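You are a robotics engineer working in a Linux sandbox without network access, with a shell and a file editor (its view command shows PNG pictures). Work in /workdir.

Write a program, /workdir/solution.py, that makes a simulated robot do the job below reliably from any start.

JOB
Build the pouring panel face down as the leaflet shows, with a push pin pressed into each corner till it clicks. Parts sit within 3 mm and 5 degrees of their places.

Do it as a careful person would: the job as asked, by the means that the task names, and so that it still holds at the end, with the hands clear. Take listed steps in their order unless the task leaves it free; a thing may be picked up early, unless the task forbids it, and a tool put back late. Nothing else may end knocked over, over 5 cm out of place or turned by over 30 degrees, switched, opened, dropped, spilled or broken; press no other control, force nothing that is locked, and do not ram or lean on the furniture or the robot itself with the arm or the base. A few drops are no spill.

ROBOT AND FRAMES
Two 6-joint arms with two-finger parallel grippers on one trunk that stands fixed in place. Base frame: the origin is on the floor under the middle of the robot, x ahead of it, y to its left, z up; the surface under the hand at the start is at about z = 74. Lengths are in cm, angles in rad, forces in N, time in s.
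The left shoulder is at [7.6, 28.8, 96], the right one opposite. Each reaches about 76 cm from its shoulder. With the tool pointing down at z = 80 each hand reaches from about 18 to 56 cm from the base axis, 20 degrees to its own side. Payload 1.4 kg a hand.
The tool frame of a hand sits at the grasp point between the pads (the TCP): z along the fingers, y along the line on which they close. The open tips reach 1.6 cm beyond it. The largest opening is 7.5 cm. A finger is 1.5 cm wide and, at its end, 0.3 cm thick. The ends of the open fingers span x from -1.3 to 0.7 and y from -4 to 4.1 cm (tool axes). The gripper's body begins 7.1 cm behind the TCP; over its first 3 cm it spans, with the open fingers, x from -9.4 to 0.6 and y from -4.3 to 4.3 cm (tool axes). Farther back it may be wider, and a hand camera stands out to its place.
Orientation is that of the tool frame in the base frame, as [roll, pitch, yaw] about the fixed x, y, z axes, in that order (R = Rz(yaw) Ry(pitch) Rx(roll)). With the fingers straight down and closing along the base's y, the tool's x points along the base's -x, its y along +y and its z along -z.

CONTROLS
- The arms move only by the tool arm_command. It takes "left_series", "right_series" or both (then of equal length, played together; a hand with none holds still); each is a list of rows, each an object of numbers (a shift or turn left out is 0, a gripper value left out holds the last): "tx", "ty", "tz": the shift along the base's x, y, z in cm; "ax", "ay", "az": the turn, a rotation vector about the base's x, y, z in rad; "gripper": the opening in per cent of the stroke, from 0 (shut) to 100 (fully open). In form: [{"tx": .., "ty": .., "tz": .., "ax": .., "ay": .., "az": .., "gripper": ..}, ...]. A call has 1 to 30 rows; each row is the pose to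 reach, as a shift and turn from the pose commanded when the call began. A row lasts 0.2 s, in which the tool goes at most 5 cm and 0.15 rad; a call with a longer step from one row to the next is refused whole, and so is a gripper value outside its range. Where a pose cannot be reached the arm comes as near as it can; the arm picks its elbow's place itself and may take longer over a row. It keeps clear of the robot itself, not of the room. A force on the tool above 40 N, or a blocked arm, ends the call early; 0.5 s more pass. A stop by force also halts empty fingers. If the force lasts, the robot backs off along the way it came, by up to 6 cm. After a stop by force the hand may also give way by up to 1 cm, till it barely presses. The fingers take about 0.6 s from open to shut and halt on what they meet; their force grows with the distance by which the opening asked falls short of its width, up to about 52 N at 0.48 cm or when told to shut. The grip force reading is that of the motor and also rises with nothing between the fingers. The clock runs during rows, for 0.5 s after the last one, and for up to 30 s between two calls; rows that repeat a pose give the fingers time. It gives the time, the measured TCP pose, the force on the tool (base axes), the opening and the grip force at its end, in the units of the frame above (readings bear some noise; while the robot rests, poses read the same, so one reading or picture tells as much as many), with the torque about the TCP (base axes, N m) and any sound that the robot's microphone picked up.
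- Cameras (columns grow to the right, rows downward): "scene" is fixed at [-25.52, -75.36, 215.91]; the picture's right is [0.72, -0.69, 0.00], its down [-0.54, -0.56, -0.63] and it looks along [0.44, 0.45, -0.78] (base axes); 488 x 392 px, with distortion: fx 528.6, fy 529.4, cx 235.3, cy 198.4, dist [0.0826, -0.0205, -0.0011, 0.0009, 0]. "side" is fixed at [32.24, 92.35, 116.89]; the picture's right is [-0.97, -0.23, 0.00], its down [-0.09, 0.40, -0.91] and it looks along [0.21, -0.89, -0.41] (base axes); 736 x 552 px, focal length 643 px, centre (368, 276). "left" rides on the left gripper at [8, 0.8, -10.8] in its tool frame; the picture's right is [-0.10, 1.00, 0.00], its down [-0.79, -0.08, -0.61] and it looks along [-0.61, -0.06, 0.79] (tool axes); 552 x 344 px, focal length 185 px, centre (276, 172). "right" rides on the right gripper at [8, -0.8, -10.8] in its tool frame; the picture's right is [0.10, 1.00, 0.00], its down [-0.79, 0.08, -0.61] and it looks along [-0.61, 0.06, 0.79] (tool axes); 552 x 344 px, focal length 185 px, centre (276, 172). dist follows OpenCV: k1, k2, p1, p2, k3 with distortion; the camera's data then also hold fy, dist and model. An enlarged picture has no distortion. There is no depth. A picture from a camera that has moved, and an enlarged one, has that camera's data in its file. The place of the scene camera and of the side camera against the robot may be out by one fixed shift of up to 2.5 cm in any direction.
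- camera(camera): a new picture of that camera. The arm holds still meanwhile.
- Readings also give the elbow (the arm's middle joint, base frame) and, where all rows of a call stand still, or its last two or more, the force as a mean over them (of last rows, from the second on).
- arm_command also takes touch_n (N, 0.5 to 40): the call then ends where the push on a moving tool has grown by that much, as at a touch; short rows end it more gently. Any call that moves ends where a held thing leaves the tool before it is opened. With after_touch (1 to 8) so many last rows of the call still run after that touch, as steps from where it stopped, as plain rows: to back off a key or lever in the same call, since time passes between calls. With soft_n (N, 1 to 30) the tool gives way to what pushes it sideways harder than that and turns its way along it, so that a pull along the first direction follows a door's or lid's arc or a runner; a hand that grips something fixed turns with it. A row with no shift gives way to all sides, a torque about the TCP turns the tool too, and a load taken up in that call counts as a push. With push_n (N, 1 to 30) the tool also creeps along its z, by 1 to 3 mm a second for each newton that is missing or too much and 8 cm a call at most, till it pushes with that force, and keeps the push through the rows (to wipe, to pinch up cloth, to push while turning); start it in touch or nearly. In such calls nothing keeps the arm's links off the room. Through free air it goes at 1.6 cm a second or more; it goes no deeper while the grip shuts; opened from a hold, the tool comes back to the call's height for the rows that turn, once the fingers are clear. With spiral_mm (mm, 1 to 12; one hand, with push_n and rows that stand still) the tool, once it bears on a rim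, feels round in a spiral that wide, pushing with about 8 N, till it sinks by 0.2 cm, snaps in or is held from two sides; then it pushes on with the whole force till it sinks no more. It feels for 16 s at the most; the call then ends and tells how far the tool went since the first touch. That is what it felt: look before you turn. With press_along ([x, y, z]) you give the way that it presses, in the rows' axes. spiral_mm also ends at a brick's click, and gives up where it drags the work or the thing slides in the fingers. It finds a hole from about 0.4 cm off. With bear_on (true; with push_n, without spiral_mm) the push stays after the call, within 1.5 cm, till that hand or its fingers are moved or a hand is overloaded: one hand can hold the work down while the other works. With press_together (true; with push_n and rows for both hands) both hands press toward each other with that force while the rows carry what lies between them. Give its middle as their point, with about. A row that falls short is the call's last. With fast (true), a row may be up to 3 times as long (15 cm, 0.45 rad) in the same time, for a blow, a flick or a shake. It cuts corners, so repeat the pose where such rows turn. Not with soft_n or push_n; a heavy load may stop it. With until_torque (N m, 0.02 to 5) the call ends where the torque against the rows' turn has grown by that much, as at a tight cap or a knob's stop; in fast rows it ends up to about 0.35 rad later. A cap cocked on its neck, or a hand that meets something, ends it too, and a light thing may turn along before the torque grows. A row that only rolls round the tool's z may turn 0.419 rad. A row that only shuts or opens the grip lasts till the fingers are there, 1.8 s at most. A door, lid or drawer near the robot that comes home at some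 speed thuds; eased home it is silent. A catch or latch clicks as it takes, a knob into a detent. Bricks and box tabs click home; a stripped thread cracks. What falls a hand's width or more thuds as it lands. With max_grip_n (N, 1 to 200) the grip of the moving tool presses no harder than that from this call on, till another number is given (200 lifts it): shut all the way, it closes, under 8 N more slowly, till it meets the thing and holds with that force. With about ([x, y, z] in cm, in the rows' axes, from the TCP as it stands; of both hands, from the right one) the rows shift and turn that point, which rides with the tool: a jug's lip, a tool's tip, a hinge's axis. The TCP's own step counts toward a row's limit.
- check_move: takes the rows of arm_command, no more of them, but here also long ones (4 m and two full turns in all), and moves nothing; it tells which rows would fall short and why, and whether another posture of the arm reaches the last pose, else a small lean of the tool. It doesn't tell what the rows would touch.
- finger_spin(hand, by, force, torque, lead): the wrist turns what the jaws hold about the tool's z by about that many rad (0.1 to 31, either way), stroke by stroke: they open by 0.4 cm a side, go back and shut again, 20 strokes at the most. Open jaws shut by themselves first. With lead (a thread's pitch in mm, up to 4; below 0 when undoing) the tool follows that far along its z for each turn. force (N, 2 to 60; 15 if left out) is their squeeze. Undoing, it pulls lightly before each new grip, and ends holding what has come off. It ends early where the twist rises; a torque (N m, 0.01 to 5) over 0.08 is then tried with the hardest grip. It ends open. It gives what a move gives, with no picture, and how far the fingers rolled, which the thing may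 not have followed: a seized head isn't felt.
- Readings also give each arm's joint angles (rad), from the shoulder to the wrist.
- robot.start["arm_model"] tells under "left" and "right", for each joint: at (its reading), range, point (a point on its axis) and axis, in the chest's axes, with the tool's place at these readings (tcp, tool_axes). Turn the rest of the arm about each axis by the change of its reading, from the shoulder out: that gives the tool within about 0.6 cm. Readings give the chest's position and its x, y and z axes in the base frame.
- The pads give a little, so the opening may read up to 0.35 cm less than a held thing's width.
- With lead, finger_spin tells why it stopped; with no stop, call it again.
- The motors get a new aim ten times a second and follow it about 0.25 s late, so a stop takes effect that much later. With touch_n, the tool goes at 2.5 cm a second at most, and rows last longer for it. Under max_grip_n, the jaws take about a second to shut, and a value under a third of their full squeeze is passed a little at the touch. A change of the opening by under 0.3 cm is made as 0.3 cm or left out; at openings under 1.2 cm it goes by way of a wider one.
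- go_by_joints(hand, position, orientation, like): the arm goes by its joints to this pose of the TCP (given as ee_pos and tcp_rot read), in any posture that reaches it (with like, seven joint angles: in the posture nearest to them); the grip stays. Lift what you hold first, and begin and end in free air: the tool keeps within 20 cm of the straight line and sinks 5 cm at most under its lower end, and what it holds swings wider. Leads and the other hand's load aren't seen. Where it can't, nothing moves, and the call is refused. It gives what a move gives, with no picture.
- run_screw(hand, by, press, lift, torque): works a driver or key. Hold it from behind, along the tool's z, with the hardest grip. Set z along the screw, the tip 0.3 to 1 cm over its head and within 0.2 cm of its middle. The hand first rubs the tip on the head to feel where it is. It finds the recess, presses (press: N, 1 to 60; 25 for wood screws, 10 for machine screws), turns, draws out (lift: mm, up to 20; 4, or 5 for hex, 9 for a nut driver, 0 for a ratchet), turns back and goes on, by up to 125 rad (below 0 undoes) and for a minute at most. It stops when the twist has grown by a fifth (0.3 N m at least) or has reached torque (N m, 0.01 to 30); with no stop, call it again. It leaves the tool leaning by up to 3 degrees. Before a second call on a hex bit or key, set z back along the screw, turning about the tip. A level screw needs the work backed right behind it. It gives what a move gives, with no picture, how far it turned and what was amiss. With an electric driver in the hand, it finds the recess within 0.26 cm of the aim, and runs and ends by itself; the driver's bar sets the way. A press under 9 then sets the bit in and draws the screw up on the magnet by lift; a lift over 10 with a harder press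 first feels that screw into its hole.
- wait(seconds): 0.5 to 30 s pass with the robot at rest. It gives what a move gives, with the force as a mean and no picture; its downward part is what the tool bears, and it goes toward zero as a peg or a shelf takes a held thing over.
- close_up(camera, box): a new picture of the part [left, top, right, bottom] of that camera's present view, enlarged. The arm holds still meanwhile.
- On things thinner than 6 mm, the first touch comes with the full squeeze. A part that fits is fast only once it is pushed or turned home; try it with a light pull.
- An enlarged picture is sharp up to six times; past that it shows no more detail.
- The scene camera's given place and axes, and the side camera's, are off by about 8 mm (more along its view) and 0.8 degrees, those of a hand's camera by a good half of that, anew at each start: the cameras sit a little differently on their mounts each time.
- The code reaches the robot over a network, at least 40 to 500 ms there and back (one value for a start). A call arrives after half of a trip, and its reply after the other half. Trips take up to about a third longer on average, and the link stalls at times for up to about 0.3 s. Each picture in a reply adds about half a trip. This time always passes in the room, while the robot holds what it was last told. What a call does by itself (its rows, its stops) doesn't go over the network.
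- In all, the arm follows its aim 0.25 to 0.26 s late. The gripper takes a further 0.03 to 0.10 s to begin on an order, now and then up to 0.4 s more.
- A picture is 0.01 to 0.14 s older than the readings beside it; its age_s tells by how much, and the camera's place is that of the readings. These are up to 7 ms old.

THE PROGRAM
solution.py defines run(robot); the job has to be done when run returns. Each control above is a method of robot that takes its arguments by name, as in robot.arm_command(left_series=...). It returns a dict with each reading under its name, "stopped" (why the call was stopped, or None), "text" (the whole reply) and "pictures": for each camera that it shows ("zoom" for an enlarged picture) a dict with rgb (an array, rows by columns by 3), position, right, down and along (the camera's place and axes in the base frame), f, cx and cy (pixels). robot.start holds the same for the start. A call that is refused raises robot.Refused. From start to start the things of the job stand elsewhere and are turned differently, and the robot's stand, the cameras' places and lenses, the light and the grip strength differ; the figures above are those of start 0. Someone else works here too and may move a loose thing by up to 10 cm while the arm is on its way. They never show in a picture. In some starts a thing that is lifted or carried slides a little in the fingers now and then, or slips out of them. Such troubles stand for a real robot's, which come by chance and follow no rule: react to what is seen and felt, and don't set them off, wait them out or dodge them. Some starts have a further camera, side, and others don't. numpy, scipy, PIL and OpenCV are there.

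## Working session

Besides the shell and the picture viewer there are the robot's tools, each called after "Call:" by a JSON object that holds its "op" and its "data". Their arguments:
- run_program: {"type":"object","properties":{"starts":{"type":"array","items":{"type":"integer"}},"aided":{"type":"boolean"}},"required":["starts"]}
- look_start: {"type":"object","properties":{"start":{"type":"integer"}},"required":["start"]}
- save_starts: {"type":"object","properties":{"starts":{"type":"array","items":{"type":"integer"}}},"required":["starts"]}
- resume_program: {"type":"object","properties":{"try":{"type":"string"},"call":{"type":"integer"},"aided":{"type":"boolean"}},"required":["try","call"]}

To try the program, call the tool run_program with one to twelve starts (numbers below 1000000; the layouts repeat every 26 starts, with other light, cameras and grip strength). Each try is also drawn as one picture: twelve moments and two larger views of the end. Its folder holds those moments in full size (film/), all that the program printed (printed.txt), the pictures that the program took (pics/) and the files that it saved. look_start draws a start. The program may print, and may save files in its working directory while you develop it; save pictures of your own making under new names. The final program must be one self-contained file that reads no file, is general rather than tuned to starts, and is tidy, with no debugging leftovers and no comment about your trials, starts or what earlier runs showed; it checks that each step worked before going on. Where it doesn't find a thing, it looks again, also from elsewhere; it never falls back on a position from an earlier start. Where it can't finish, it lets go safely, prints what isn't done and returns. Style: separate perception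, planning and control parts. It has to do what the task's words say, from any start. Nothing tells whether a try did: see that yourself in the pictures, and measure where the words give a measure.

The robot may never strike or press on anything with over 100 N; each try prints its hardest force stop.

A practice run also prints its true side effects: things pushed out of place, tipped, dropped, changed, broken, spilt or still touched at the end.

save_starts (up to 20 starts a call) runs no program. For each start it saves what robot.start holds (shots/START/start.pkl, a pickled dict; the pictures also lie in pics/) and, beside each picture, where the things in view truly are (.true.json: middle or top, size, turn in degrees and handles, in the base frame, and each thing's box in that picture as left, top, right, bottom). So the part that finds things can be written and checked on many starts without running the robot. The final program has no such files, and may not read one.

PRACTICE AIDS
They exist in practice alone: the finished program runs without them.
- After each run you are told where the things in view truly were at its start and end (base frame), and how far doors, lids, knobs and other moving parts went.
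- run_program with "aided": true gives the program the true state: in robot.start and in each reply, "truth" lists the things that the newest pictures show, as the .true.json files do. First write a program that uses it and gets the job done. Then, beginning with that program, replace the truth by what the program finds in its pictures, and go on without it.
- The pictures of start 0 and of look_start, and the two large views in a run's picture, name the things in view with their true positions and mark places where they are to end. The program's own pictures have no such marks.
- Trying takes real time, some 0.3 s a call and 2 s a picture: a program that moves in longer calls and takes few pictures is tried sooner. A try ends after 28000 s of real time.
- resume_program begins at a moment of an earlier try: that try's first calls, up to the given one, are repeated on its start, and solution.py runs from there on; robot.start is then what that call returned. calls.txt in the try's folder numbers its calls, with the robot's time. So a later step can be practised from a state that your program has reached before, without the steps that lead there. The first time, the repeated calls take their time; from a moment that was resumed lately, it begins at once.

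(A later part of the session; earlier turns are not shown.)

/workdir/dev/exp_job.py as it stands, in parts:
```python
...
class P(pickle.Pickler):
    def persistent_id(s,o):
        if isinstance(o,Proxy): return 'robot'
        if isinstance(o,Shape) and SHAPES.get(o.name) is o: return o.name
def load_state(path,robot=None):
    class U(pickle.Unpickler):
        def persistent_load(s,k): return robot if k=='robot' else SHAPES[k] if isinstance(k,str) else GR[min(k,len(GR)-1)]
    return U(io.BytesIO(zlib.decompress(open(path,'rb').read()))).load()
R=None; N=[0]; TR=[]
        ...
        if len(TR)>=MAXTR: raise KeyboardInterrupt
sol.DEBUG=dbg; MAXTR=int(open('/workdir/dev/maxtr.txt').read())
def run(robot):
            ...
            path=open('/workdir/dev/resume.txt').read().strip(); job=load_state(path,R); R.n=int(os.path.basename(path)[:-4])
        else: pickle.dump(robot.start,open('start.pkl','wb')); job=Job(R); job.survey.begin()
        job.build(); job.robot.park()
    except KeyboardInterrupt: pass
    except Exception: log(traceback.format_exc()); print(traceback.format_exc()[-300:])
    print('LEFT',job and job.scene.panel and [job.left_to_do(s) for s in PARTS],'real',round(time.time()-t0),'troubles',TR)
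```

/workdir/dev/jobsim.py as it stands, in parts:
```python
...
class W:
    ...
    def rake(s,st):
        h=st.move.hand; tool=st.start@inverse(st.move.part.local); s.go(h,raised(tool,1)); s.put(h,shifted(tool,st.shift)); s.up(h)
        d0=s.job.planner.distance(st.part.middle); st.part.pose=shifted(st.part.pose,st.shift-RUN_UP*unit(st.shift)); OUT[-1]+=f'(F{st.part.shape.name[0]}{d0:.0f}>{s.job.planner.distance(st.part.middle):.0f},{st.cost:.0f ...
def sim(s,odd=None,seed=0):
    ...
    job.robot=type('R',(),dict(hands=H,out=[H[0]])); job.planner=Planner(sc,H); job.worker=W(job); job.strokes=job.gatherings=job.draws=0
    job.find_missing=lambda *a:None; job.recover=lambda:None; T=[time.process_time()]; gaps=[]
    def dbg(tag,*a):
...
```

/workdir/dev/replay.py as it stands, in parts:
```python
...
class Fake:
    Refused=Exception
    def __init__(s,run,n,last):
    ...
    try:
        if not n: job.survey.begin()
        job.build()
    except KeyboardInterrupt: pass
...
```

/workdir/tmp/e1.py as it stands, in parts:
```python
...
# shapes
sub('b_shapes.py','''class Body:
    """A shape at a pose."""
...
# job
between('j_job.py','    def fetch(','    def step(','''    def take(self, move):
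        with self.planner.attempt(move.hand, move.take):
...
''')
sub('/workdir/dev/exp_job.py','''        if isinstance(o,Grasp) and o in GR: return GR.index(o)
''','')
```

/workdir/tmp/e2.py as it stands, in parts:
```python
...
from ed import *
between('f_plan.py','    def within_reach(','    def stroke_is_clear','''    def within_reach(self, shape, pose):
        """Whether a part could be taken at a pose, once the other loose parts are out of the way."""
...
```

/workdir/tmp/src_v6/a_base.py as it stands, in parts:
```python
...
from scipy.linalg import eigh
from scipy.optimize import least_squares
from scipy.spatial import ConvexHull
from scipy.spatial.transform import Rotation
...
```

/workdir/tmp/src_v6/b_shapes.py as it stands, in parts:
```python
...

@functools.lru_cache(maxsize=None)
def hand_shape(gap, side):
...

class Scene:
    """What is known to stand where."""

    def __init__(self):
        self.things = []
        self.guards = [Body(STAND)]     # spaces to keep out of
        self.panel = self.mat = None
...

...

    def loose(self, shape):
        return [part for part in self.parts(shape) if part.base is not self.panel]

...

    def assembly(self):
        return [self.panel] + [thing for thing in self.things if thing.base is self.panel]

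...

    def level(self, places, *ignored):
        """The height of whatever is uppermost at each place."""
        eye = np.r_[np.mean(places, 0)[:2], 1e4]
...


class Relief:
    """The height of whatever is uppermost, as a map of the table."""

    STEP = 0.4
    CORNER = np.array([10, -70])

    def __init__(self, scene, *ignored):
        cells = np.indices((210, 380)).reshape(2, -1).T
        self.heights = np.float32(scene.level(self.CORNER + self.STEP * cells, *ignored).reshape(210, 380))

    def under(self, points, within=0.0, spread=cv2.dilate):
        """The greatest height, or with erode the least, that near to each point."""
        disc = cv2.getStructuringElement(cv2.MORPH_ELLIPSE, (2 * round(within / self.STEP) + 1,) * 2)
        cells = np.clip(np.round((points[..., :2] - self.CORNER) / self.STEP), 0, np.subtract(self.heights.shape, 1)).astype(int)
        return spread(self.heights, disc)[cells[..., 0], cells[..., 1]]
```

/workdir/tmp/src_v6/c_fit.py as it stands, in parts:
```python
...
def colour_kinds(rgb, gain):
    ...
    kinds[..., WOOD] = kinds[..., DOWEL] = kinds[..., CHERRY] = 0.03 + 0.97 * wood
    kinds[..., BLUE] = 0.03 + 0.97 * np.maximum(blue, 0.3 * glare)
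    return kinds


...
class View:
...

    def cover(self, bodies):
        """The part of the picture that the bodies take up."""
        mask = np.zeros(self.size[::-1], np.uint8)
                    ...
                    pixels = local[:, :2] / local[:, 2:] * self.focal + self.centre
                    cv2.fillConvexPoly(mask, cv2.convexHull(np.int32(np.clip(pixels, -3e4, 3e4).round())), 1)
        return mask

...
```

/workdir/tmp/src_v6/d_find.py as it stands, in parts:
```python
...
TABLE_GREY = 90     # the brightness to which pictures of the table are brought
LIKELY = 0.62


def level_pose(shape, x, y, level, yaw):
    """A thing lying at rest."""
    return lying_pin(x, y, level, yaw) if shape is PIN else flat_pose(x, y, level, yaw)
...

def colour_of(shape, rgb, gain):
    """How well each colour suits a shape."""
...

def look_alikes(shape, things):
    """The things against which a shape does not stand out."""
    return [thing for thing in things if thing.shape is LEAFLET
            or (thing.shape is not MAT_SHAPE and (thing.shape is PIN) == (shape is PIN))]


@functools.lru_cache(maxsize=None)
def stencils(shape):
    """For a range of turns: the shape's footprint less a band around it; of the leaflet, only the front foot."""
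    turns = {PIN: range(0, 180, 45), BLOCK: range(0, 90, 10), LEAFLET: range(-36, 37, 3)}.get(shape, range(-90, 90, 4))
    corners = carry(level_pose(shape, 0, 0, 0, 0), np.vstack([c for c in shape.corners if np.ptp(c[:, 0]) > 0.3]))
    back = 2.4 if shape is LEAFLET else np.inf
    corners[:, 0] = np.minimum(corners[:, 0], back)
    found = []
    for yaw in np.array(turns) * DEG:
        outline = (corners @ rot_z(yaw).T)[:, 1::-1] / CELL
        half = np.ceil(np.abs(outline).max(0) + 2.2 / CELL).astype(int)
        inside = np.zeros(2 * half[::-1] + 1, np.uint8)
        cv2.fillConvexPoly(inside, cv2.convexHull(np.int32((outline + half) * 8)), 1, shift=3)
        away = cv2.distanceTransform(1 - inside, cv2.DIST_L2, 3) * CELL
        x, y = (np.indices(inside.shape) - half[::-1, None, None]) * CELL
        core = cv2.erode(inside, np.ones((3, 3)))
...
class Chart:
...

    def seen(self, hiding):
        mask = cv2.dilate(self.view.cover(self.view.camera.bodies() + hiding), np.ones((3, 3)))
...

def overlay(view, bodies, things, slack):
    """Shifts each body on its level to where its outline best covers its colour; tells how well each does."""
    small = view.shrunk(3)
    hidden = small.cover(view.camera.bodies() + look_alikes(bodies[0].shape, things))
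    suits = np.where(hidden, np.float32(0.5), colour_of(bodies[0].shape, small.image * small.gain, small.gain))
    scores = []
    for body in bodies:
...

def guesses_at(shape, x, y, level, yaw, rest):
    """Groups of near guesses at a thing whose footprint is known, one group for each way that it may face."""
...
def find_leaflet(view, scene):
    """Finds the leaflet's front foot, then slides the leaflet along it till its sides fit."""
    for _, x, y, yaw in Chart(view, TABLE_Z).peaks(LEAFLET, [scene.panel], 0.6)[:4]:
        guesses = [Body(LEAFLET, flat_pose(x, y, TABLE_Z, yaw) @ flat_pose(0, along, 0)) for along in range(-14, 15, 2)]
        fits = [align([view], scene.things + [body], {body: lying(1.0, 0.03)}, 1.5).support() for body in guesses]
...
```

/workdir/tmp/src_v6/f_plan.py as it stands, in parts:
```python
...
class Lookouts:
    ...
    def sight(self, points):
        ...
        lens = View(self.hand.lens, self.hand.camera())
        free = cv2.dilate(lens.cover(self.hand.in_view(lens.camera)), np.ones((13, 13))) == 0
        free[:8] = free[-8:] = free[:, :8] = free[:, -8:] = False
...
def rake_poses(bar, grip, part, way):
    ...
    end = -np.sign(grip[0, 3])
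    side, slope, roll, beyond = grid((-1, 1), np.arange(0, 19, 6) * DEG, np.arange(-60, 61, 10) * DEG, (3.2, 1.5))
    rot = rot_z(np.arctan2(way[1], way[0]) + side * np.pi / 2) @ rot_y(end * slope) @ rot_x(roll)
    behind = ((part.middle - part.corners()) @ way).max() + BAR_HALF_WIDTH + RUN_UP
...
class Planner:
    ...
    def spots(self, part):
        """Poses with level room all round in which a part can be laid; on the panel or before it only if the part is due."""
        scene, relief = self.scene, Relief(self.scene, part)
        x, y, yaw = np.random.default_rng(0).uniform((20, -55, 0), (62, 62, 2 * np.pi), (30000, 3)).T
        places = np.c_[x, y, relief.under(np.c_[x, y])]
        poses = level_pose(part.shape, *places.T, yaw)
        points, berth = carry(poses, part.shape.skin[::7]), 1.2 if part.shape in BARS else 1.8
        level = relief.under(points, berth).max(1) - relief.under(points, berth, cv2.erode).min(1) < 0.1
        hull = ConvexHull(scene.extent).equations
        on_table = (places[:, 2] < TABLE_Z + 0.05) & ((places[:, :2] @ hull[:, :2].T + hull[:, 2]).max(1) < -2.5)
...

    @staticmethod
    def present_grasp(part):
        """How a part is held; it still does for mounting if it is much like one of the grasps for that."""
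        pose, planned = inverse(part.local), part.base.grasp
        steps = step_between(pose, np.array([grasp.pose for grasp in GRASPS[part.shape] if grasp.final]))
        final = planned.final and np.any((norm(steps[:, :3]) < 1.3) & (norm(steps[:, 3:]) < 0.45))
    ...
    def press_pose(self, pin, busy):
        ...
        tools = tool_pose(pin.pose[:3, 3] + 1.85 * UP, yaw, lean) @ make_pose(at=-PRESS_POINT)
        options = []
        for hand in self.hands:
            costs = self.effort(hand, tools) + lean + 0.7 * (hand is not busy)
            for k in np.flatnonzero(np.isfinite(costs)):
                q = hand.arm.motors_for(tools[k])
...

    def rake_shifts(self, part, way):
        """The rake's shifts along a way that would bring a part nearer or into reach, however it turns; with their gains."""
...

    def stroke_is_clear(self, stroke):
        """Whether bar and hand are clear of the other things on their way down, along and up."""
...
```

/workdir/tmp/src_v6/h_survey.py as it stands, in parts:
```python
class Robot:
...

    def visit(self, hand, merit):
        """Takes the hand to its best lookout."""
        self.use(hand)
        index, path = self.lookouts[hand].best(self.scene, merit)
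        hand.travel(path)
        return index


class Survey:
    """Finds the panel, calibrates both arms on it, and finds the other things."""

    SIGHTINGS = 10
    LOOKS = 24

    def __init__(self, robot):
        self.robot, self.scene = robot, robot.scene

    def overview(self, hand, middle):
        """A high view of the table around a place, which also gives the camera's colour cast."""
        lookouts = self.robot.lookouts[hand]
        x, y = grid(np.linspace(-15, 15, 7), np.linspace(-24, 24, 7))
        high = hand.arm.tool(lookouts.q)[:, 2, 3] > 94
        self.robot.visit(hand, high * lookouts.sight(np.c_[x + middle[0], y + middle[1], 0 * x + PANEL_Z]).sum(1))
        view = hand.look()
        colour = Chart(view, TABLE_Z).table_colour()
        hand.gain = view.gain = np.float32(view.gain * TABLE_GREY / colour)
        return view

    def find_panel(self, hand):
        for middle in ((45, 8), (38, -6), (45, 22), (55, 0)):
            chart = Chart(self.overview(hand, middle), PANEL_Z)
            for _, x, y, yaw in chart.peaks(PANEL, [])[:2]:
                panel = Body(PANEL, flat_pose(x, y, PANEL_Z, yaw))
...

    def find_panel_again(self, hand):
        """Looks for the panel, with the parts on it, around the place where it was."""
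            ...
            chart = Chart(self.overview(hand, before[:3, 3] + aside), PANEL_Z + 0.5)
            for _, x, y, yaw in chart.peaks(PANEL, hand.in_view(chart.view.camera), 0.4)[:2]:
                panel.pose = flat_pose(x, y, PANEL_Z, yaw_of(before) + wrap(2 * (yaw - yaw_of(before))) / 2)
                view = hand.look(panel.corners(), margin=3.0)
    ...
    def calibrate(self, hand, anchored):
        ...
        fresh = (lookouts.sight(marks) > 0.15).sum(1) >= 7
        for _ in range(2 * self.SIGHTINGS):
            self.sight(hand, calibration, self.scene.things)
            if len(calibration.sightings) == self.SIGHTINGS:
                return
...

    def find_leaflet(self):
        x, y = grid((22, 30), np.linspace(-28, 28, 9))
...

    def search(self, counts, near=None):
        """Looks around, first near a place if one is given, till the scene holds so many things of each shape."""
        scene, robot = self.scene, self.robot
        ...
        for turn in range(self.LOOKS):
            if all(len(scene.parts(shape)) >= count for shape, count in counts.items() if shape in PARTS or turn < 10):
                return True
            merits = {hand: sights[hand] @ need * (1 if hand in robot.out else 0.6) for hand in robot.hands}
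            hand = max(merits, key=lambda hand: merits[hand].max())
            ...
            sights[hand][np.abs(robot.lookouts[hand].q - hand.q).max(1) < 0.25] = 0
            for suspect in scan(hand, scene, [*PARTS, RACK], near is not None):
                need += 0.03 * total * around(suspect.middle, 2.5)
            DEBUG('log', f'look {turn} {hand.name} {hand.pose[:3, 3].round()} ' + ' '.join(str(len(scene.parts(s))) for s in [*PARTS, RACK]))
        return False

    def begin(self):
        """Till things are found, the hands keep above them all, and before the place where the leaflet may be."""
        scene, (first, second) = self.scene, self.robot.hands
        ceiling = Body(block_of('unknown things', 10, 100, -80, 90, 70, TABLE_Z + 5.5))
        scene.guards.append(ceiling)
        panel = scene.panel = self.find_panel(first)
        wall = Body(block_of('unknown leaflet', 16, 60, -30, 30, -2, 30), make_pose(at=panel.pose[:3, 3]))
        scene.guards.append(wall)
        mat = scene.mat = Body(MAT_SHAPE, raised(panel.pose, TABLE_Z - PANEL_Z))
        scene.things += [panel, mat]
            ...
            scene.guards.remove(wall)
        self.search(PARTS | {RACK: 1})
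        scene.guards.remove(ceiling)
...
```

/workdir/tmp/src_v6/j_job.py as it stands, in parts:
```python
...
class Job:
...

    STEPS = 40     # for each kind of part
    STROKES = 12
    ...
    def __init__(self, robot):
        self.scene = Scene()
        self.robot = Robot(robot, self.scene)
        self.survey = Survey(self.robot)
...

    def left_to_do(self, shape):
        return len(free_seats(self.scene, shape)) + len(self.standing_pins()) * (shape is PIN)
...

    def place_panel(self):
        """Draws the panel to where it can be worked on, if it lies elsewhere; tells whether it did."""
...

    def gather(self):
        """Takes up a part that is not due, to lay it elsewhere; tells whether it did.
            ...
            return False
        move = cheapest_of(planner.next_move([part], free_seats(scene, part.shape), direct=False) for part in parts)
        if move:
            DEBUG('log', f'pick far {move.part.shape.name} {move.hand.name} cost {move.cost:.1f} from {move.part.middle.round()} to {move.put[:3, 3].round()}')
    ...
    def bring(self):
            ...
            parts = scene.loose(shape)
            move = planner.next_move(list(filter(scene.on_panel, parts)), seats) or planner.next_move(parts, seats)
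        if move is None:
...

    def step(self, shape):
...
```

```bash
cd /workdir; python3 - <<'E'
import sys; sys.path.insert(0,'dev')
from ed import *
# ---- base
sub('a_base.py','from scipy.optimize import least_squares\n','from scipy.ndimage import grey_erosion\nfrom scipy.optimize import least_squares, linprog\n')
# ---- colours
sub('c_fit.py',"    kinds[..., BLUE] = 0.03 + 0.97 * np.maximum(blue, 0.3 * glare)\n","    kinds[..., BLUE] = 0.03 + 0.97 * np.maximum(blue, 0.3 * glare + 0.45 * soft(total, 80, 50))\n")
# ---- shapes
sub('b_shapes.py','''class Scene:
    """What is known''','''def level_of(bodies, places):
    """The height of the uppermost body at each place, or of the table."""
    eye = np.r_[np.mean(places, 0)[:2], 1e4]
    rays = np.c_[places[:, :2], np.full(len(places), TABLE_Z)] - eye
    return 1e4 + np.minimum(cast_all(bodies, eye, rays)[0], 1) * rays[:, 2]


class Scene:
    """What is known''')
between('b_shapes.py','''
    def level(self, places, *ignored):''',None,'''

class Relief:
    """The height of whatever is uppermost, as a map of the table."""

    STEP = 0.4
    PLACES = np.stack(np.meshgrid(np.arange(10, 94, STEP), np.arange(-70, 82, STEP), [TABLE_Z], indexing='ij'), -1)[:, :, 0]

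    def __init__(self, bodies):
        self.heights = np.float32(level_of(bodies, self.PLACES.reshape(-1, 3)).reshape(self.PLACES.shape[:2]))

    @classmethod
    def cells(cls, points):
        index = np.round((points - cls.PLACES[0, 0])[..., :2] / cls.STEP).astype(int)
        return tuple(np.moveaxis(np.clip(index, 0, np.subtract(cls.PLACES.shape[:2], 1)), -1, 0))

    def around(self, within, extreme=cv2.dilate):
        """The map of the greatest height, or with erode the least, that near to each place."""
        return extreme(self.heights, cv2.getStructuringElement(cv2.MORPH_ELLIPSE, (2 * round(within / self.STEP) + 1,) * 2))
''')
# ---- planner
sub('f_plan.py','''        scene, relief = self.scene, Relief(self.scene, part)
        x, y, yaw = np.random.default_rng(0).uniform((20, -55, 0), (62, 62, 2 * np.pi), (30000, 3)).T
        places = np.c_[x, y, relief.under(np.c_[x, y])]
        poses = level_pose(part.shape, *places.T, yaw)
        points, berth = carry(poses, part.shape.skin[::7]), 1.2 if part.shape in BARS else 1.8
        level = relief.under(points, berth).max(1) - relief.under(points, berth, cv2.erode).min(1) < 0.1
''','''        scene, relief = self.scene, Relief(self.scene.without(part))
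        x, y, yaw = np.random.default_rng(0).uniform((20, -55, 0), (62, 62, 2 * np.pi), (30000, 3)).T
        places = np.c_[x, y, relief.heights[relief.cells(np.c_[x, y, 0 * x])]]
        poses = level_pose(part.shape, *places.T, yaw)
        points, berth = carry(poses, part.shape.skin[::7]), 1.2 if part.shape in BARS else 1.8
        cells = relief.cells(points)
        level = relief.around(berth)[cells].max(1) - relief.around(berth, cv2.erode)[cells].min(1) < 0.1
''')
sub('f_plan.py','''    side, slope, roll, beyond = grid((-1, 1), np.arange(0, 19, 6) * DEG, np.arange(-60, 61, 10) * DEG, (3.2, 1.5))
''','''    options = grid((-1, 1), np.array([0, 6, 12, 18, 26, 34]) * DEG, np.arange(-60, 61, 10) * DEG, (3.2, 1.5))
    side, slope, roll, beyond = np.compress(options[1] * options[3] < 1.1, options, axis=1)
''')
between('f_plan.py','    def rake_shifts(self, part, way):','    def stroke_is_clear','''    def remoteness(self, part):
        """A map of how far a part would have to slide from each place, around the other things, to be well in reach."""
        relief = Relief(self.scene.without(part, *(hand.load for hand in self.hands)))
        toll = 1.5 * (relief.around(3.6 if part.shape is BLOCK else 2.4) > TABLE_Z + 0.5)
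        left = 99.0 * ((self.distance(relief.PLACES) > (54 if part.shape in BARS else 60)) | (toll > 0))
        steps = relief.STEP * np.hypot(*np.indices((5, 5)) - 2)
        for _ in range(45):
            left = np.minimum(left, grey_erosion(left, structure=-steps) + toll)
        return left

    def rake_shifts(self, part, way, remoteness):
        """The rake's shifts along a way that would bring a part nearer or into reach, however it turns; with their gains."""
        turns = np.array((-10, 10) if part.shape in BARS else (0, 60, 120)) * DEG
        skin, loads = carry(part.pose, part.shape.skin[::3]), [hand.load for hand in self.hands]
        needed, found = min(self.scene.room(skin, part, *loads), 0.6) - 0.1, []
        for length in np.arange(1, 12):
            before, after = (remoteness[Relief.cells(part.middle + far * way)] for far in (0, length))
            if after > before + 6 or self.scene.room(skin + (length + 0.7) * way, part, *loads) < needed:
                break
            if length in (3, 5, 8, 11):
                poses = shifted(swung(part.pose, part.middle, turns), (length - 0.7) * way)
                reached = np.mean([self.within_reach(part.shape, pose) for pose in poses])
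                gain = before - after + reached * (3 + 0.6 * after) - 0.1 * length
                found += [(gain, (length + RUN_UP) * way)] if gain > 1 else []
        return found

''')
sub('f_plan.py','''        options = []
        for way in rot_z(np.arange(0, 360, 12) * DEG)[:, 0]:
            shifts = self.rake_shifts(part, way)
''','''        options, remoteness = [], self.remoteness(part)
        for way in rot_z(np.arange(0, 360, 12) * DEG)[:, 0]:
            shifts = self.rake_shifts(part, way, remoteness)
''')
E
grep -n "scene.level\|\.level(" src/*.py; grep -n "def scene_of" -A3 dev/plansim.py | head -5; cat > tmp/t1.py <<'E'
import sys,glob; sys.path.insert(0,'/workdir/dev')
from exp_job import *
for d in sorted(glob.glob('/workdir/runs/04[01]_*')):
    fs=sorted(int(f.split('/')[-1][:-4]) for f in glob.glob(d+'/st/*.pkl'))
    if not fs: continue
    try: sc=load_state(f'{d}/st/{fs[0]}.pkl').scene
    except Exception as e: print(d,e); continue
    s=int(d.split('start')[1]); p=sc.panel.pose
    print(s%26,[(t.shape.name,(t.pose[:2,3]-p[:2,3]).round(1).tolist(),round(np.degrees(yaw_of(t.pose)))) for t in sc.things if t.shape in(LEAFLET,RACK)])
E
OMP_NUM_THREADS=1 python3 tmp/t1.py
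```

```text
src/d_find.py:177:            floor = scene.level(spots, hand.load)
src/h_survey.py:130:        need = around(scene.panel.middle + (3, 0, 0), 45) * (scene.level(cells) < TABLE_Z + 4) * (x > scene.panel.middle[0] - 23)
5:def scene_of(s,rng):
6-    sc=Scene(); T=layouts.things(s); P=[t for t in T if t['name']=='birch panel']; px,py=P[0]['centre'][:2] if P else (52,7)
7-    sc.panel=Body(PANEL,flat_pose(px,py,PANEL_Z)); sc.things+=[sc.panel,Body(MAT_SHAPE,flat_pose(px,py,74)),Body(LEAFLET,flat_pose(px+25.5,py+3,74)),Body(RACK,flat_pose(px+14.5,py-31,74,np.pi/2))]
8-    for t in T:
0 [('leaflet', [25.9, 11.7], -9), ('rack', [14.1, -31.1], -91)]
1 [('leaflet', [25.2, 11.5], 9), ('rack', [14.9, -30.8], -89)]
12 [('leaflet', [27.0, -0.7], 2), ('rack', [14.1, -31.2], -91)]
13 [('leaflet', [27.6, 4.6], -1), ('rack', [14.7, -30.8], -90)]
14 [('leaflet', [26.1, 11.0], 3), ('rack', [14.3, -31.0], -90)]
17 [('leaflet', [28.2, 4.5], -3), ('rack', [14.4, -31.1], -90)]
19 [('leaflet', [28.1, 11.0], -3), ('rack', [14.5, -31.0], -90)]
20 [('leaflet', [18.5, -3.0], -1), ('rack', [14.4, -31.1], -90)]
22 [('leaflet', [24.7, -6.1], 8), ('rack', [14.2, -31.1], -90)]
4 [('leaflet', [24.6, -1.3], -8), ('rack', [14.4, -31.0], -90)]
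2 [('leaflet', [29.6, 1.2], 2), ('rack', [14.8, -30.6], -89)]
3 [('leaflet', [26.5, 9.0], -4), ('rack', [14.5, -31.0], -90)]
5 [('leaflet', [26.1, 2.7], -1), ('rack', [14.4, -31.0], -90)]
10 [('leaflet', [23.3, 6.9], -2), ('rack', [14.4, -31.1], -90)]
11 [('leaflet', [27.2, 2.9], 2), ('rack', [14.2, -31.2], -91)]
12 [('leaflet', [26.9, 0.3], 2), ('rack', [14.1, -31.2], -91)]
14 [('leaflet', [25.5, 9.8], 4), ('rack', [14.3, -31.1], -90)]
15 [('leaflet', [27.5, 3.0], 1), ('rack', [14.6, -30.9], -90)]
19 [('leaflet', [28.1, 10.0], -3), ('rack', [14.5, -31.0], -90)]
6 [('leaflet', [25.2, 2.1], 4), ('rack', [14.4, -31.2], -90)]
17 [('leaflet', [28.1, 4.6], -2), ('rack', [14.3, -31.1], -90)]
```

```bash
cd /workdir; python3 - <<'E'
import sys; sys.path.insert(0,'dev')
from ed import *
between('d_find.py','def colour_of(shape, rgb, gain):','@functools.lru_cache','''def look_alikes(shape, things):
    """The things against which a shape does not stand out."""
    return [thing for thing in things if thing.shape is LEAFLET
            or (thing.shape is not MAT_SHAPE and (thing.shape is PIN) == (shape is PIN))]


def colour_map(view, shape, hiding, unknown):
    """How well each pixel suits a shape, or unknown where the hand or these things are; a block shows on pale wood."""
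    rgb = view.image * view.gain
    suits = colour_kinds(rgb, view.gain)[..., BLUE if shape is PIN else WOOD]
    pale = [thing for thing in hiding if shape is BLOCK and thing.shape in (PANEL, *BARS)]
    if shape is LEAFLET:
        suits = np.maximum(suits, whiteness(rgb))
    elif pale:
        redness = (rgb[..., 0] - rgb[..., 1]) / np.maximum(rgb[..., 0] - rgb[..., 2], 10)
        suits = np.where(view.cover(pale, 1), suits * soft(redness, 0.42, 0.56), suits)
    hidden = view.cover(view.camera.bodies() + [thing for thing in hiding if thing not in pale], 1)
    return np.float32(np.where(hidden, unknown, suits))


''')
between('d_find.py','    def seen(self, hiding):','def overlay(','''    def redrawn(self, picture, unknown=0):
        return np.where(self.shown, cv2.remap(picture, np.float32(self.pixels), None, cv2.INTER_LINEAR), unknown)

    def table_colour(self):
        """The table is the commonest of the dull colours below the camera."""
        hand = self.redrawn(self.view.cover(self.view.camera.bodies(), 1), 1)
        rgb = self.rgb[(hand == 0) & (self.places[..., 0] > 25)]
        vivid = np.ptp(rgb, axis=1) / (rgb.sum(1) + 20)
        return np.median(rgb[vivid < np.quantile(vivid, 0.4)], axis=0)

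    def leads(self, shape, scores, least):
        """The peaks in a map of scores for each of the shape's stencils, best first."""
        best, turns = np.max(scores, 0), np.argmax(scores, 0)
        peaks = np.argwhere((best > least) & (best == cv2.dilate(best, np.ones((15, 15)))))
        found = [Lead(best[k, n], shape, self.places[k, n], stencils(shape)[turns[k, n]][0]) for k, n in peaks]
        return sorted(found, key=lambda lead: -lead.promise)

    def by_colour(self, shape, hiding, least=0.52):
        """Where the map has a patch of the shape's colour and size."""
        suits = self.redrawn(colour_map(self.view, shape, hiding, 0.35), 0.35)
        return self.leads(shape, [cv2.filter2D(suits, -1, stencil) for _, stencil in stencils(shape)], least)

    def by_edges(self, bar, things):
        """Where edges that none of the things accounts for run like the sides of a bar, on wood."""
        known = self.view.cover(self.view.camera.bodies())
        columns, rows = Matches(self.view, things, things, 0, 2).pixels.round().astype(int).T
        known[rows, columns] = 1
        fresh = self.redrawn(cv2.dilate(known, np.ones((5, 5))), 1) == 0
        along_x, along_y = np.gradient(np.sqrt(self.rgb), axis=(0, 1))
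        slope = along_x + 1j * along_y
        heading = -fresh.astype(int) * (slope ** 2).sum(-1) / ((np.abs(slope) ** 2).sum(-1) + EDGE_STEP ** 2)
        on_wood = self.redrawn(self.view.cover(look_alikes(bar, things), 12)) > 0
        scores = []
        for yaw, stencil in stencils(bar):
            rim = cv2.dilate(np.float32(stencil > 0), np.ones((3, 3))) - (stencil > 0)
            runs = np.float32(np.maximum((heading * np.exp(-2j * yaw)).real, 0))
            scores.append(cv2.filter2D(runs, -1, rim / rim.sum()) * on_wood)
        return self.leads(bar, scores, 0.3)


''')
sub('d_find.py','''LIKELY = 0.62
''','''LIKELY = 0.62
EDGE_STEP = 0.5     # the change in the root of brightness, from cell to cell, that is half sure to be an edge

Lead = collections.namedtuple('Lead', 'promise shape place yaw')
''')
sub('d_find.py','''    hidden = small.cover(view.camera.bodies() + look_alikes(bodies[0].shape, things))
    suits = np.where(hidden, np.float32(0.5), colour_of(bodies[0].shape, small.image * small.gain, small.gain))
''','''    suits = colour_map(small, bodies[0].shape, look_alikes(bodies[0].shape, things), 0.5)
''')
between('d_find.py','def guesses_at(','def find_leaflet','''def guesses_at(lead, eye, things, rests):
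    """Groups of near guesses at the thing behind a lead, one group for each way that it may lie and face."""
    shape, sight = lead.shape, eye + np.outer(np.linspace(0.8, 1.01, 40), lead.place - eye)
    floor = level_of(things, sight)
    k = np.argmax(sight[:, 2] < floor + 1.25)
    if shape is PIN:
        turns = np.arange(0, 360, 15).reshape(4, 6)
    else:
        turns = np.add.outer((0, 90, 180, 270), (-6, 0, 6)) if shape is BLOCK else [(-2, 0, 2)]
    return [[Body(shape, level_pose(shape, *sight[k, :2], floor[k], lead.yaw + turn * DEG) @ rest) for turn in group]
            for rest in rests for group in turns]


def uneven(body, things):
    """Whether there is a step in what lies under a body or right beside it."""
    away = carry(body.pose, body.shape.skin[::3]) - body.middle
    return np.ptp(level_of(things, body.middle + away + 0.4 * unit(away))) > 0.2


def let_down(body, things, eye):
    """Moves a body along its line of sight, and tilts it, till it rests on what lies under it."""
    for _ in range(2):
        middle = body.middle
        away = carry(body.pose, body.shape.skin[::2]) - middle
        above = middle[2] + away[:, 2] - level_of(things, middle + away - 0.3 * unit(away))
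        rows = np.c_[np.ones(len(away)), away[:, 1], -away[:, 0]]
        lift, *tilt = linprog((1, 0, 0), -rows, above, bounds=[(None, None), (-0.2, 0.2), (-0.2, 0.2)]).x
        moved = middle + lift * (middle - eye) / (middle - eye)[2]
        body.pose = make_pose(rot_of((*tilt, 0)), moved) @ shifted(body.pose, -middle)


def best_match(view, things, groups, slack, fresh=False):
    """Of groups of guesses at a thing that lies at rest, the likest one, fitted, and its likeness."""
    best, scores = [], []
    for group in groups:
        body = group[0]
        if len(group) > 1:
            overlay(view, group, things, slack)
            body = group[overlay(view, group, things, 0.6).argmax()]
        doubt = spread(0.25, 0.15, 0.12, 0.1) if body.shape is PIN else spread(0.5, 0.05, 0.12, 0.006)
        if body.shape is not PIN and uneven(body, things):
            doubt = spread(0.5, 0.05, 0.3, 0.04)
            if fresh:
                let_down(body, things, view.camera.pose[:3, 3])
        fit = align([view], things + [body], {body: doubt}, 0.5 if body.shape in (PIN, BLOCK) else 1.8)
        best.append(body)
        scores.append(likeness(fit, body))
    DEBUG('match', view, [best[np.argmax(scores)]], things, [(b.shape.name, s) for b, s in zip(best, scores)])
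    body = best[np.argmax(scores)]
    if body.shape is PIN:
        body.pose = rolled(body.pose, np.cross(UP, body.pose[:3, 2]))
    return body, max(scores)


def unhidden(view, body, things):
    """The share of a body that is in the picture with nothing before it."""
    points, eye = carry(body.pose, body.shape.skin[::4]), view.camera.pose[:3, 3]
    pixels, depth = view.project(points)
    others = view.camera.bodies() + [thing for thing in things if thing is not body]
    return np.mean(view.inside(pixels) & (depth > 2) & (cast_all(others, eye, points - eye)[0] > 0.93))


def examine(hand, scene, leads, coloured):
    """The likest thing behind some rival leads, from a close picture, and its likeness.

    Once the work has begun, a part may have fallen and lie in any way. The close picture's colours line the guesses
    up only if the leads came by colour.
    """
    eye, lying = hand.camera().pose[:3, 3], scene.without(hand.load)

    def guesses(odd):
        groups = [group for lead in leads
                  for group in guesses_at(lead, eye, lying, ODD_RESTS.get(lead.shape, []) if odd else [np.eye(4)])]
        return groups if coloured else [group[1:2] for group in groups]

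    usual, odd = guesses(False), guesses(True) * scene.surveyed()
    view = hand.look(np.vstack([group[0].corners() for group in usual + odd]), margin=1.5)
    slack = 1.5 if leads[0].shape in (PIN, BLOCK) else 4.0
    body, score = best_match(view, lying, usual, slack, fresh=True)
    if odd:
        other, rival = best_match(view, lying, odd, slack, fresh=True)
        body, score = (other, rival - 0.05) if rival - 0.05 > score else (body, score)
    apart = (all(thing.clearance(body.middle[None], 1.0) > 0.3 for thing in lying)
             and scene.room(carry(body.pose, body.shape.skin)) > -0.6)
    return body, score if apart and unhidden(view, body, scene.things) > 0.9 else min(score, LIKELY)


def scan(hand, scene):
    """Adds the things that the hand now sees to the scene; gives places that want another look."""
    chart, unsure = Chart(hand.look(), TABLE_Z + 1.2), []

    def follow_up(leads, coloured):
        leads = sorted(leads, key=lambda lead: -lead.promise)
        while leads:
            promise, shape, place, yaw = leads[0]
            first = Body(shape, level_pose(shape, *place[:2], level_of(scene.without(hand.load), place[None])[0], yaw))
            rivals = [lead for lead in leads if (lead.shape is PIN) == (shape is PIN)
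                      and first.clearance(np.array([[*lead.place[:2], first.middle[2]]]), 1.0) < 1.0]
            leads = [lead for lead in leads if not any(lead is rival for rival in rivals)]
            if unhidden(chart.view, first, scene.things) < 0.8:
                unsure.extend([place] * int(promise > 0.62))
                continue
            body, score = examine(hand, scene, list({lead.shape: lead for lead in reversed(rivals)}.values()), coloured)
            if score > (LIKELY if scene.missing(body.shape) else 0.85):
                scene.things.append(body)
            elif promise > 0.7 or score > 0.5:
                unsure.append(place)

    follow_up([lead for shape in (*PARTS, RACK) for lead in chart.by_colour(shape, look_alikes(shape, scene.things))], True)
    for bar in BARS * scene.surveyed():
        if scene.missing(bar):
            DEBUG('log', f'  edges {[(round(float(l.promise), 2), l.place[:2].round().tolist(), round(l.yaw / DEG)) for l in chart.by_edges(bar, scene.things)[:4]]}')
            follow_up(chart.by_edges(bar, scene.things)[:2], False)
    return unsure


''')
sub('d_find.py','''    for _, x, y, yaw in Chart(view, TABLE_Z).peaks(LEAFLET, [scene.panel], 0.6)[:4]:
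        guesses = [Body(LEAFLET, flat_pose(x, y, TABLE_Z, yaw) @ flat_pose(0, along, 0)) for along in range(-14, 15, 2)]''','''    for lead in Chart(view, TABLE_Z).by_colour(LEAFLET, [scene.panel], 0.6)[:4]:
        guesses = [Body(LEAFLET, flat_pose(*lead.place, lead.yaw) @ flat_pose(0, along, 0)) for along in range(-14, 15, 2)]''')
sub('c_fit.py','''    def cover(self, bodies):
        """The part of the picture that the bodies take up."""''','''    def cover(self, bodies, margin=0):
        """The part of the picture that the bodies take up, with a margin in pixels."""''')
sub('c_fit.py','''.round())), 1)
        return mask''','''.round())), 1)
        return cv2.dilate(mask, np.ones((2 * margin + 1,) * 2))''')
sub('f_plan.py',"free = cv2.dilate(lens.cover(self.hand.in_view(lens.camera)), np.ones((13, 13))) == 0","free = lens.cover(self.hand.in_view(lens.camera), 6) == 0")
sub('b_shapes.py','''    def loose(self, shape):''','''    def missing(self, shape):
        return len(self.parts(shape)) < PARTS.get(shape, 1)

    def surveyed(self):
        return self.extent is not None

    def loose(self, shape):''')
# ---- survey
between('h_survey.py','''    def visit(self, hand, merit):''','''    def overview(''','''    def visit(self, hand, merit):
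        """Takes the hand to its best lookout."""
        self.use(hand)
        index, path = self.lookouts[hand].best(self.scene, merit)
        hand.travel(path)
        return index

    def recover(self):
        """Notes a part that has left the fingers, and takes the hands clear."""
        for hand in self.out:
            part = hand.load
            if part and hand.gap < hand.grasp.width - 1:
                hand.release(FULL_GAP)
                self.scene.forget(part)
            if self.scene.clearance(carry(hand.pose, outline(hand)), hand.load) < 1.0:
                hand.withdraw()
            if hand.stopped:
                hand.resync()


class Survey:
    """Finds the panel, calibrates both arms on it, and finds the other things."""

    SIGHTINGS = 10
    LOOKS = 24
    OVERVIEWS = ((48, 9), (40, -3), (48, 21), (57, 3), (38, 14))

    def __init__(self, robot):
        self.robot, self.scene = robot, robot.scene
        self.beginnings = 0

''')
between('h_survey.py','''    def find_panel(self, hand):''','''    def find_panel_again''','''    def find_panel(self, hand, middle):
        chart = Chart(self.overview(hand, middle), PANEL_Z)
        leads = [lead for lead in chart.by_colour(PANEL, [], 0.4) if lead.place[0] > STAND.bounds[1][0] + PANEL_HALF[0]]
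        for lead in leads[:2]:
            panel = Body(PANEL, flat_pose(*lead.place, lead.yaw))
            if self.sight(hand, Calibration(hand.arm, panel, anchored=False), [panel]):
                return panel
        raise Trouble('the panel is not to be seen')

''')
sub('h_survey.py','''            for _, x, y, yaw in chart.peaks(PANEL, hand.in_view(chart.view.camera), 0.4)[:2]:
                panel.pose = flat_pose(x, y, PANEL_Z, yaw_of(before) + wrap(2 * (yaw - yaw_of(before))) / 2)''','''            for _, _, place, yaw in chart.by_colour(PANEL, hand.in_view(chart.view.camera), 0.4)[:2]:
                panel.pose = flat_pose(*place[:2], PANEL_Z, yaw_of(before) + wrap(2 * (yaw - yaw_of(before))) / 2)''')
sub('h_survey.py','''        for _ in range(2 * self.SIGHTINGS):
            self.sight(hand, calibration, self.scene.things)
''','''        misses = 0
        while misses < 5:
            misses += not self.sight(hand, calibration, self.scene.things)
''')
sub('h_survey.py','''    def search(self, counts, near=None):
        """Looks around, first near a place if one is given, till the scene holds so many things of each shape."""''','''    def search(self, shapes, near=None):
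        """Looks around, first near a place if one is given, till the scene holds all things of these shapes."""''')
sub('h_survey.py',"(scene.level(cells) < TABLE_Z + 4)","(level_of(scene.without(*(hand.load for hand in robot.hands)), cells) < TABLE_Z + 7)")
sub('h_survey.py','''            if all(len(scene.parts(shape)) >= count for shape, count in counts.items() if shape in PARTS or turn < 10):
                return True
''','''            if not any(scene.missing(shape) for shape in shapes if shape in PARTS or turn < 10):
                return
''')
sub('h_survey.py','''            for suspect in scan(hand, scene, [*PARTS, RACK], near is not None):
                need += 0.03 * total * around(suspect.middle, 2.5)
''','''            for place in scan(hand, scene):
                need += 0.03 * total * around(place, 2.5)
''')
sub('h_survey.py',"""[*PARTS, RACK]))
        return False
""","""[*PARTS, RACK]))
""")
between('h_survey.py','''    def begin(self):''','''        wall = Body(''','''    def begin(self):
        """Till things are found, the hands keep above them all, and before the place where the leaflet may be."""
        scene, (first, second) = self.scene, self.robot.hands
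        ceiling = Body(block_of('unknown things', 10, 100, -80, 90, 70, TABLE_Z + 5.5))
        scene.things, scene.guards = [], [Body(STAND), ceiling]
        first.arm.errors = second.arm.errors = ERROR_MEAN
        self.beginnings += 1
        panel = scene.panel = self.find_panel(first, self.OVERVIEWS[(self.beginnings - 1) % len(self.OVERVIEWS)])
''')
sub('h_survey.py',"self.search(PARTS | {RACK: 1})","self.search([*PARTS, RACK])")
sub('b_shapes.py',"self.guards = [Body(STAND)]     # spaces","self.guards = []                # spaces")
# ---- job
between('j_job.py','''    STEPS = 40''','''    def __init__''','''    STEPS = 150
    PATIENCE = 8    # steps that may fail in a row
    STROKES = 14
    GATHERINGS = 10
    DRAWS = 5

''')
between('j_job.py','''    def left_to_do(self, shape):''','''    def place_panel''','''    def left_to_do(self):
        """How many parts of each kind are not yet in place, for the kinds that have any."""
        left = {shape.name: len(free_seats(self.scene, shape)) + len(self.standing_pins()) * (shape is PIN) for shape in PARTS}
        return {name: count for name, count in left.items() if count}

    def find_missing(self):
        """Looks for what has just gone missing, and for a missing part that is due."""
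        scene = self.scene
        if scene.panel_lost:
            self.survey.find_panel_again(self.robot.out[-1])
        scene.panel.pose = flat_pose(*scene.panel.pose[:2, 3], PANEL_Z, yaw_of(scene.panel.pose))
        for shape in filter(scene.missing, PARTS):
            if shape in scene.last_seen or (shape is scene.due() and not scene.loose(shape)):
                self.survey.search([shape], scene.last_seen.pop(shape, None))

''')
sub('j_job.py','''            move = planner.next_move(list(filter(scene.on_panel, parts)), seats) or planner.next_move(parts, seats)
        if move is None:
''','''            move = (planner.next_move(list(filter(scene.on_panel, parts)), seats) or planner.next_move(parts, seats)
                    or self.move_aside(part for part in scene.lying() if part.shape is not shape and scene.beside(part, parts)))
        if move is None:
            for part in [] if holder else scene.loose(shape):
                scene.forget(part)
''')
sub('j_job.py','''        move = cheapest_of(planner.next_move([part], free_seats(scene, part.shape), direct=False) for part in parts)
''','''        move = self.move_aside(parts)
''')
sub('j_job.py','''    def gather(self):''','''    def move_aside(self, parts):
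        """The cheapest move that takes up one of these parts to lay it down where it can be taken again; or None."""
        return cheapest_of(self.planner.next_move([part], free_seats(self.scene, part.shape), direct=False) for part in parts)

    def gather(self):''')
sub('b_shapes.py','''    def assembly(self):''','''    @staticmethod
    def beside(part, others):
        return any(other.clearance(carry(part.pose, part.shape.skin), 4.0) < 4.0 for other in others)

    def assembly(self):''')
between('j_job.py','''    def step(self, shape):''',None,'''    def step(self):
        if not self.scene.surveyed():
            return self.survey.begin()
        self.find_missing()
        if not (self.press_pin() or self.place_panel() or self.fetch() or self.gather()):
            self.bring()

    def succeeds(self, action):
        """Does something, and takes the hands clear if it goes wrong; tells whether it went well."""
        troubles = Trouble, self.refused
        try:
            action()
            return True
        except troubles as trouble:
            DEBUG('log', f'TROUBLE {trouble}')
            print(f'Setback: {trouble}.')
        with contextlib.suppress(*troubles):
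            self.robot.recover()
        return False

    def build(self):
        failures = 0
        for _ in range(self.STEPS):
            if not self.left_to_do() or failures == self.PATIENCE:
                break
            DEBUG('step', self)
            failures = 0 if self.succeeds(self.step) else failures + 1

    def leave(self):
        """Lays down what a hand still holds, and takes both hands away."""
        if self.holder():
            move = self.planner.set_down(self.holder().load)
            if move is None:
                raise Trouble(f'there is no place for the {self.holder().load.shape.name}')
            self.worker.lay_down(move)
        self.robot.park()


def run(robot):
    job = Job(robot)
    job.build()
    if not any(job.succeeds(job.leave) for _ in range(3)):
        print('Not done: the hands are not clear of the work.')
    for name, count in job.left_to_do().items():
        print(f'Not done: {count} x {name} not in place.')
''')
sub('j_job.py','''        self.scene = Scene()
''','''        self.refused = robot.Refused
        self.scene = Scene()
''')
E
python3 - <<'E'
import sys; sys.path.insert(0,'/workdir/dev')
from ed import *
f='/workdir/dev/exp_job.py'
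sub(f,"job=Job(R); job.survey.begin()","job=Job(R)")
sub(f,"job.build(); job.robot.park()","job.build(); job.succeeds(job.leave)")
sub(f,"job and job.scene.panel and [job.left_to_do(s) for s in PARTS]","job and job.left_to_do()")
sub(f,"        if isinstance(o,Proxy): return 'robot'\n","        if isinstance(o,Proxy): return 'robot'\n        if o is R.Refused: return 'refused'\n")
sub(f,"return robot if k=='robot' else","return robot if k=='robot' else (robot.Refused if robot else OSError) if k=='refused' else")
sub(f,"sol.DEBUG=dbg; ","sol.DEBUG=dbg; sol.print=lambda *a:None; ")
sub(f,"    return U(io.BytesIO(zlib.decompress(open(path,'rb').read()))).load()","    job=U(io.BytesIO(zlib.decompress(open(path,'rb').read()))).load(); job.refused=robot.Refused if robot else OSError; return job")
sub('/workdir/dev/replay.py',"        if not n: job.survey.begin()\n","")
sub('/workdir/dev/replay.py',"Refused=Exception","Refused=OSError")
f='/workdir/dev/jobsim.py'
sub(f,"job.recover=lambda:None;","job.robot.recover=lambda:None; job.refused=OSError; sc.forget=lambda p:None; sol.print=lambda *a:None;")
f='/workdir/dev/plansim.py'
sub(f,"sc=Scene(); ","sc=Scene(); sc.guards=[Body(STAND)]; lx,ly,la=LF.get(s,(26,4,0)); ")
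sub(f,"flat_pose(px+25.5,py+3,74)","flat_pose(px+lx,py+ly,74,la*DEG)")
sub(f,"def scene_of","LF={0:(25.9,11.7,-9),1:(25.2,11.5,9),12:(27,0,2),13:(27.6,4.6,-1),14:(26,10.5,3),17:(28.2,4.5,-3),19:(28.1,10.5,-3),20:(18.5,-3,-1),22:(24.7,-6.1,8),4:(24.6,-1.3,-8),2:(29.6,1.2,2),3:(26.5,9,-4),5:(26.1,2.7,-1),10:(23.3,6.9,-2),11:(27.2,2.9,2),15:(27.5,3,1),6:(25.2,2.1,4)}\ndef scene_of")
E
python3 dev/build.py exp_job; cd dev; export OMP_NUM_THREADS=1 OPENBLAS_NUM_THREADS=1; sed -i 's/(F{st.part.shape.name\[0\]}{d0:.0f}>{s.job.planner.distance(st.part.middle):.0f},{st.cost:.0f})/(F{st.part.shape.name[0]}{p0[0]:.0f},{p0[1]:.0f}>{st.part.middle[0]:.0f},{st.part.middle[1]:.0f};{st.cost:.0f})/; s/d0=s.job.planner.distance(st.part.middle);/p0=st.part.middle;/' jobsim.py; (timeout 560 python3 jobsim.py 17 43 20 0 14 > ../tmp/js1.txt 2>&1 &); timeout 560 python3 jobsim.py 19 45 22 12 13; sleep 20; cat ../tmp/js1.txt
```

```text
19 rS(Fc74,3>66,4;-13)(Fp77,-11>76,-22;-10)(Fp76,-22>72,-25;-10)y44,-1 lCy42,37 lLm1.9 PULL lLm0.4 lSm1.0 lCy51,37 rPy42,-3 rSm1.0 lCm0.3 lCm0.3 rCm1.8 lCm1.8 lPm0.1 rPy44,-3 lPm0.1 rPy38,-1 rPm1.9 rPy38,-1 rPm1.9 | t38 max8
19 rS(Fc74,3>66,4;-13)(Fp76,-11>73,-15;-5)y44,-1 rS(Fp73,-15>72,-20;-8)y44,-1 lCy42,37 lLm1.9 PULL lLm0.4 lSm1.0 lCy51,37 rPy40,-8 rSm1.0 lCm0.3 lCm0.3 rCm1.8 lCm1.8 rPm0.1 rPm1.9 rPy39,-14 lPm0.1 rPy38,-1 rPm1.9 | t50 max8
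22 rS(Fc76,-25>74,-36;-10)(Fc74,-36>65,-42;-12)y42,-11 lLm1.9 PULL lLm0.3 rSm1.0 rCy49,-13 rPy40,-11 lSm1.0 rCm0.3 lCm0.3 rCm1.8 lCm1.8 rPm0.1 rPm0.1 rPm1.9 rPy48,-11 rPm1.9 | t15 max2
12 rS(Fp78,-17>68,-13;-15)(Fp69,2>66,9;-11)y47,-7 lLm0.1 lLm1.9 lSm1.0 rPy39,-6 lPey55,37 rPy35,-7 rSm1.1 lCm0.3 rCm1.8 lCm1.8 rCy47,-4 lCm0.3 lPm0.1 rPm0.1 rPm1.9 rPm1.9 | t30 max7
13 lL(Fp75,-7>69,-16;-17)(Fl66,56>62,45;-14)y48,40 lLm0.1 lLm1.9 lSm1.0 lPy40,-3 lCy51,-3 rPy36,-5 lSm1.0 lCm0.3 lCm0.3 rCm1.8 lCm1.8 rPm0.1 rPm1.9 lPy46,36 lPm0.1 rPy41,-3 rPm1.9 | t35 max6
17 rS(Fc76,-43>65,-45;-13)(Fp80,-30>74,-21;-10)(Fp74,-21>71,-17;-10)y41,-18 lL(Fp71,-17>71,-14;-7)y37,5 lLm1.9 PULL !there is no way for a long bar !there is no way for a long bar !there is no way for a long bar | t59 max15
17 rS(Fc76,-43>65,-45;-13)(Fp80,-30>74,-21;-10)(Fp74,-21>71,-17;-10)y41,-18 lL(Fp71,-17>71,-14;-7)y37,5 lLm1.9 PULL !there is no way for a long bar !there is no way for a long bar !there is no way for a long bar | t56 max12
20 rS(Fc78,-25>74,-22;-9)y45,-12 lLm1.9 PULL lLm0.3 rSm1.0 lPy49,26 rCy39,28 lSm1.1 lCm0.3 rCm0.7 lCm1.8 lCy49,7 lCm1.8 rPm0.1 lPm0.1 rPm1.9 rPy40,-11 rPm1.9 | t20 max4
0 rL(Fp81,-24>72,-30;-16)y49,7 lLm0.1 lLm1.9 rSm1.0 rCy49,-13 rPey58,-31 lSm1.0 lCm0.3 rCm0.3 lCm1.8 rCm1.8 rPm0.1 rPy48,-11 rPm0.1 rPy52,-12 rPm1.9 rPey44,-13 lPm1.9 | t20 max3
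```

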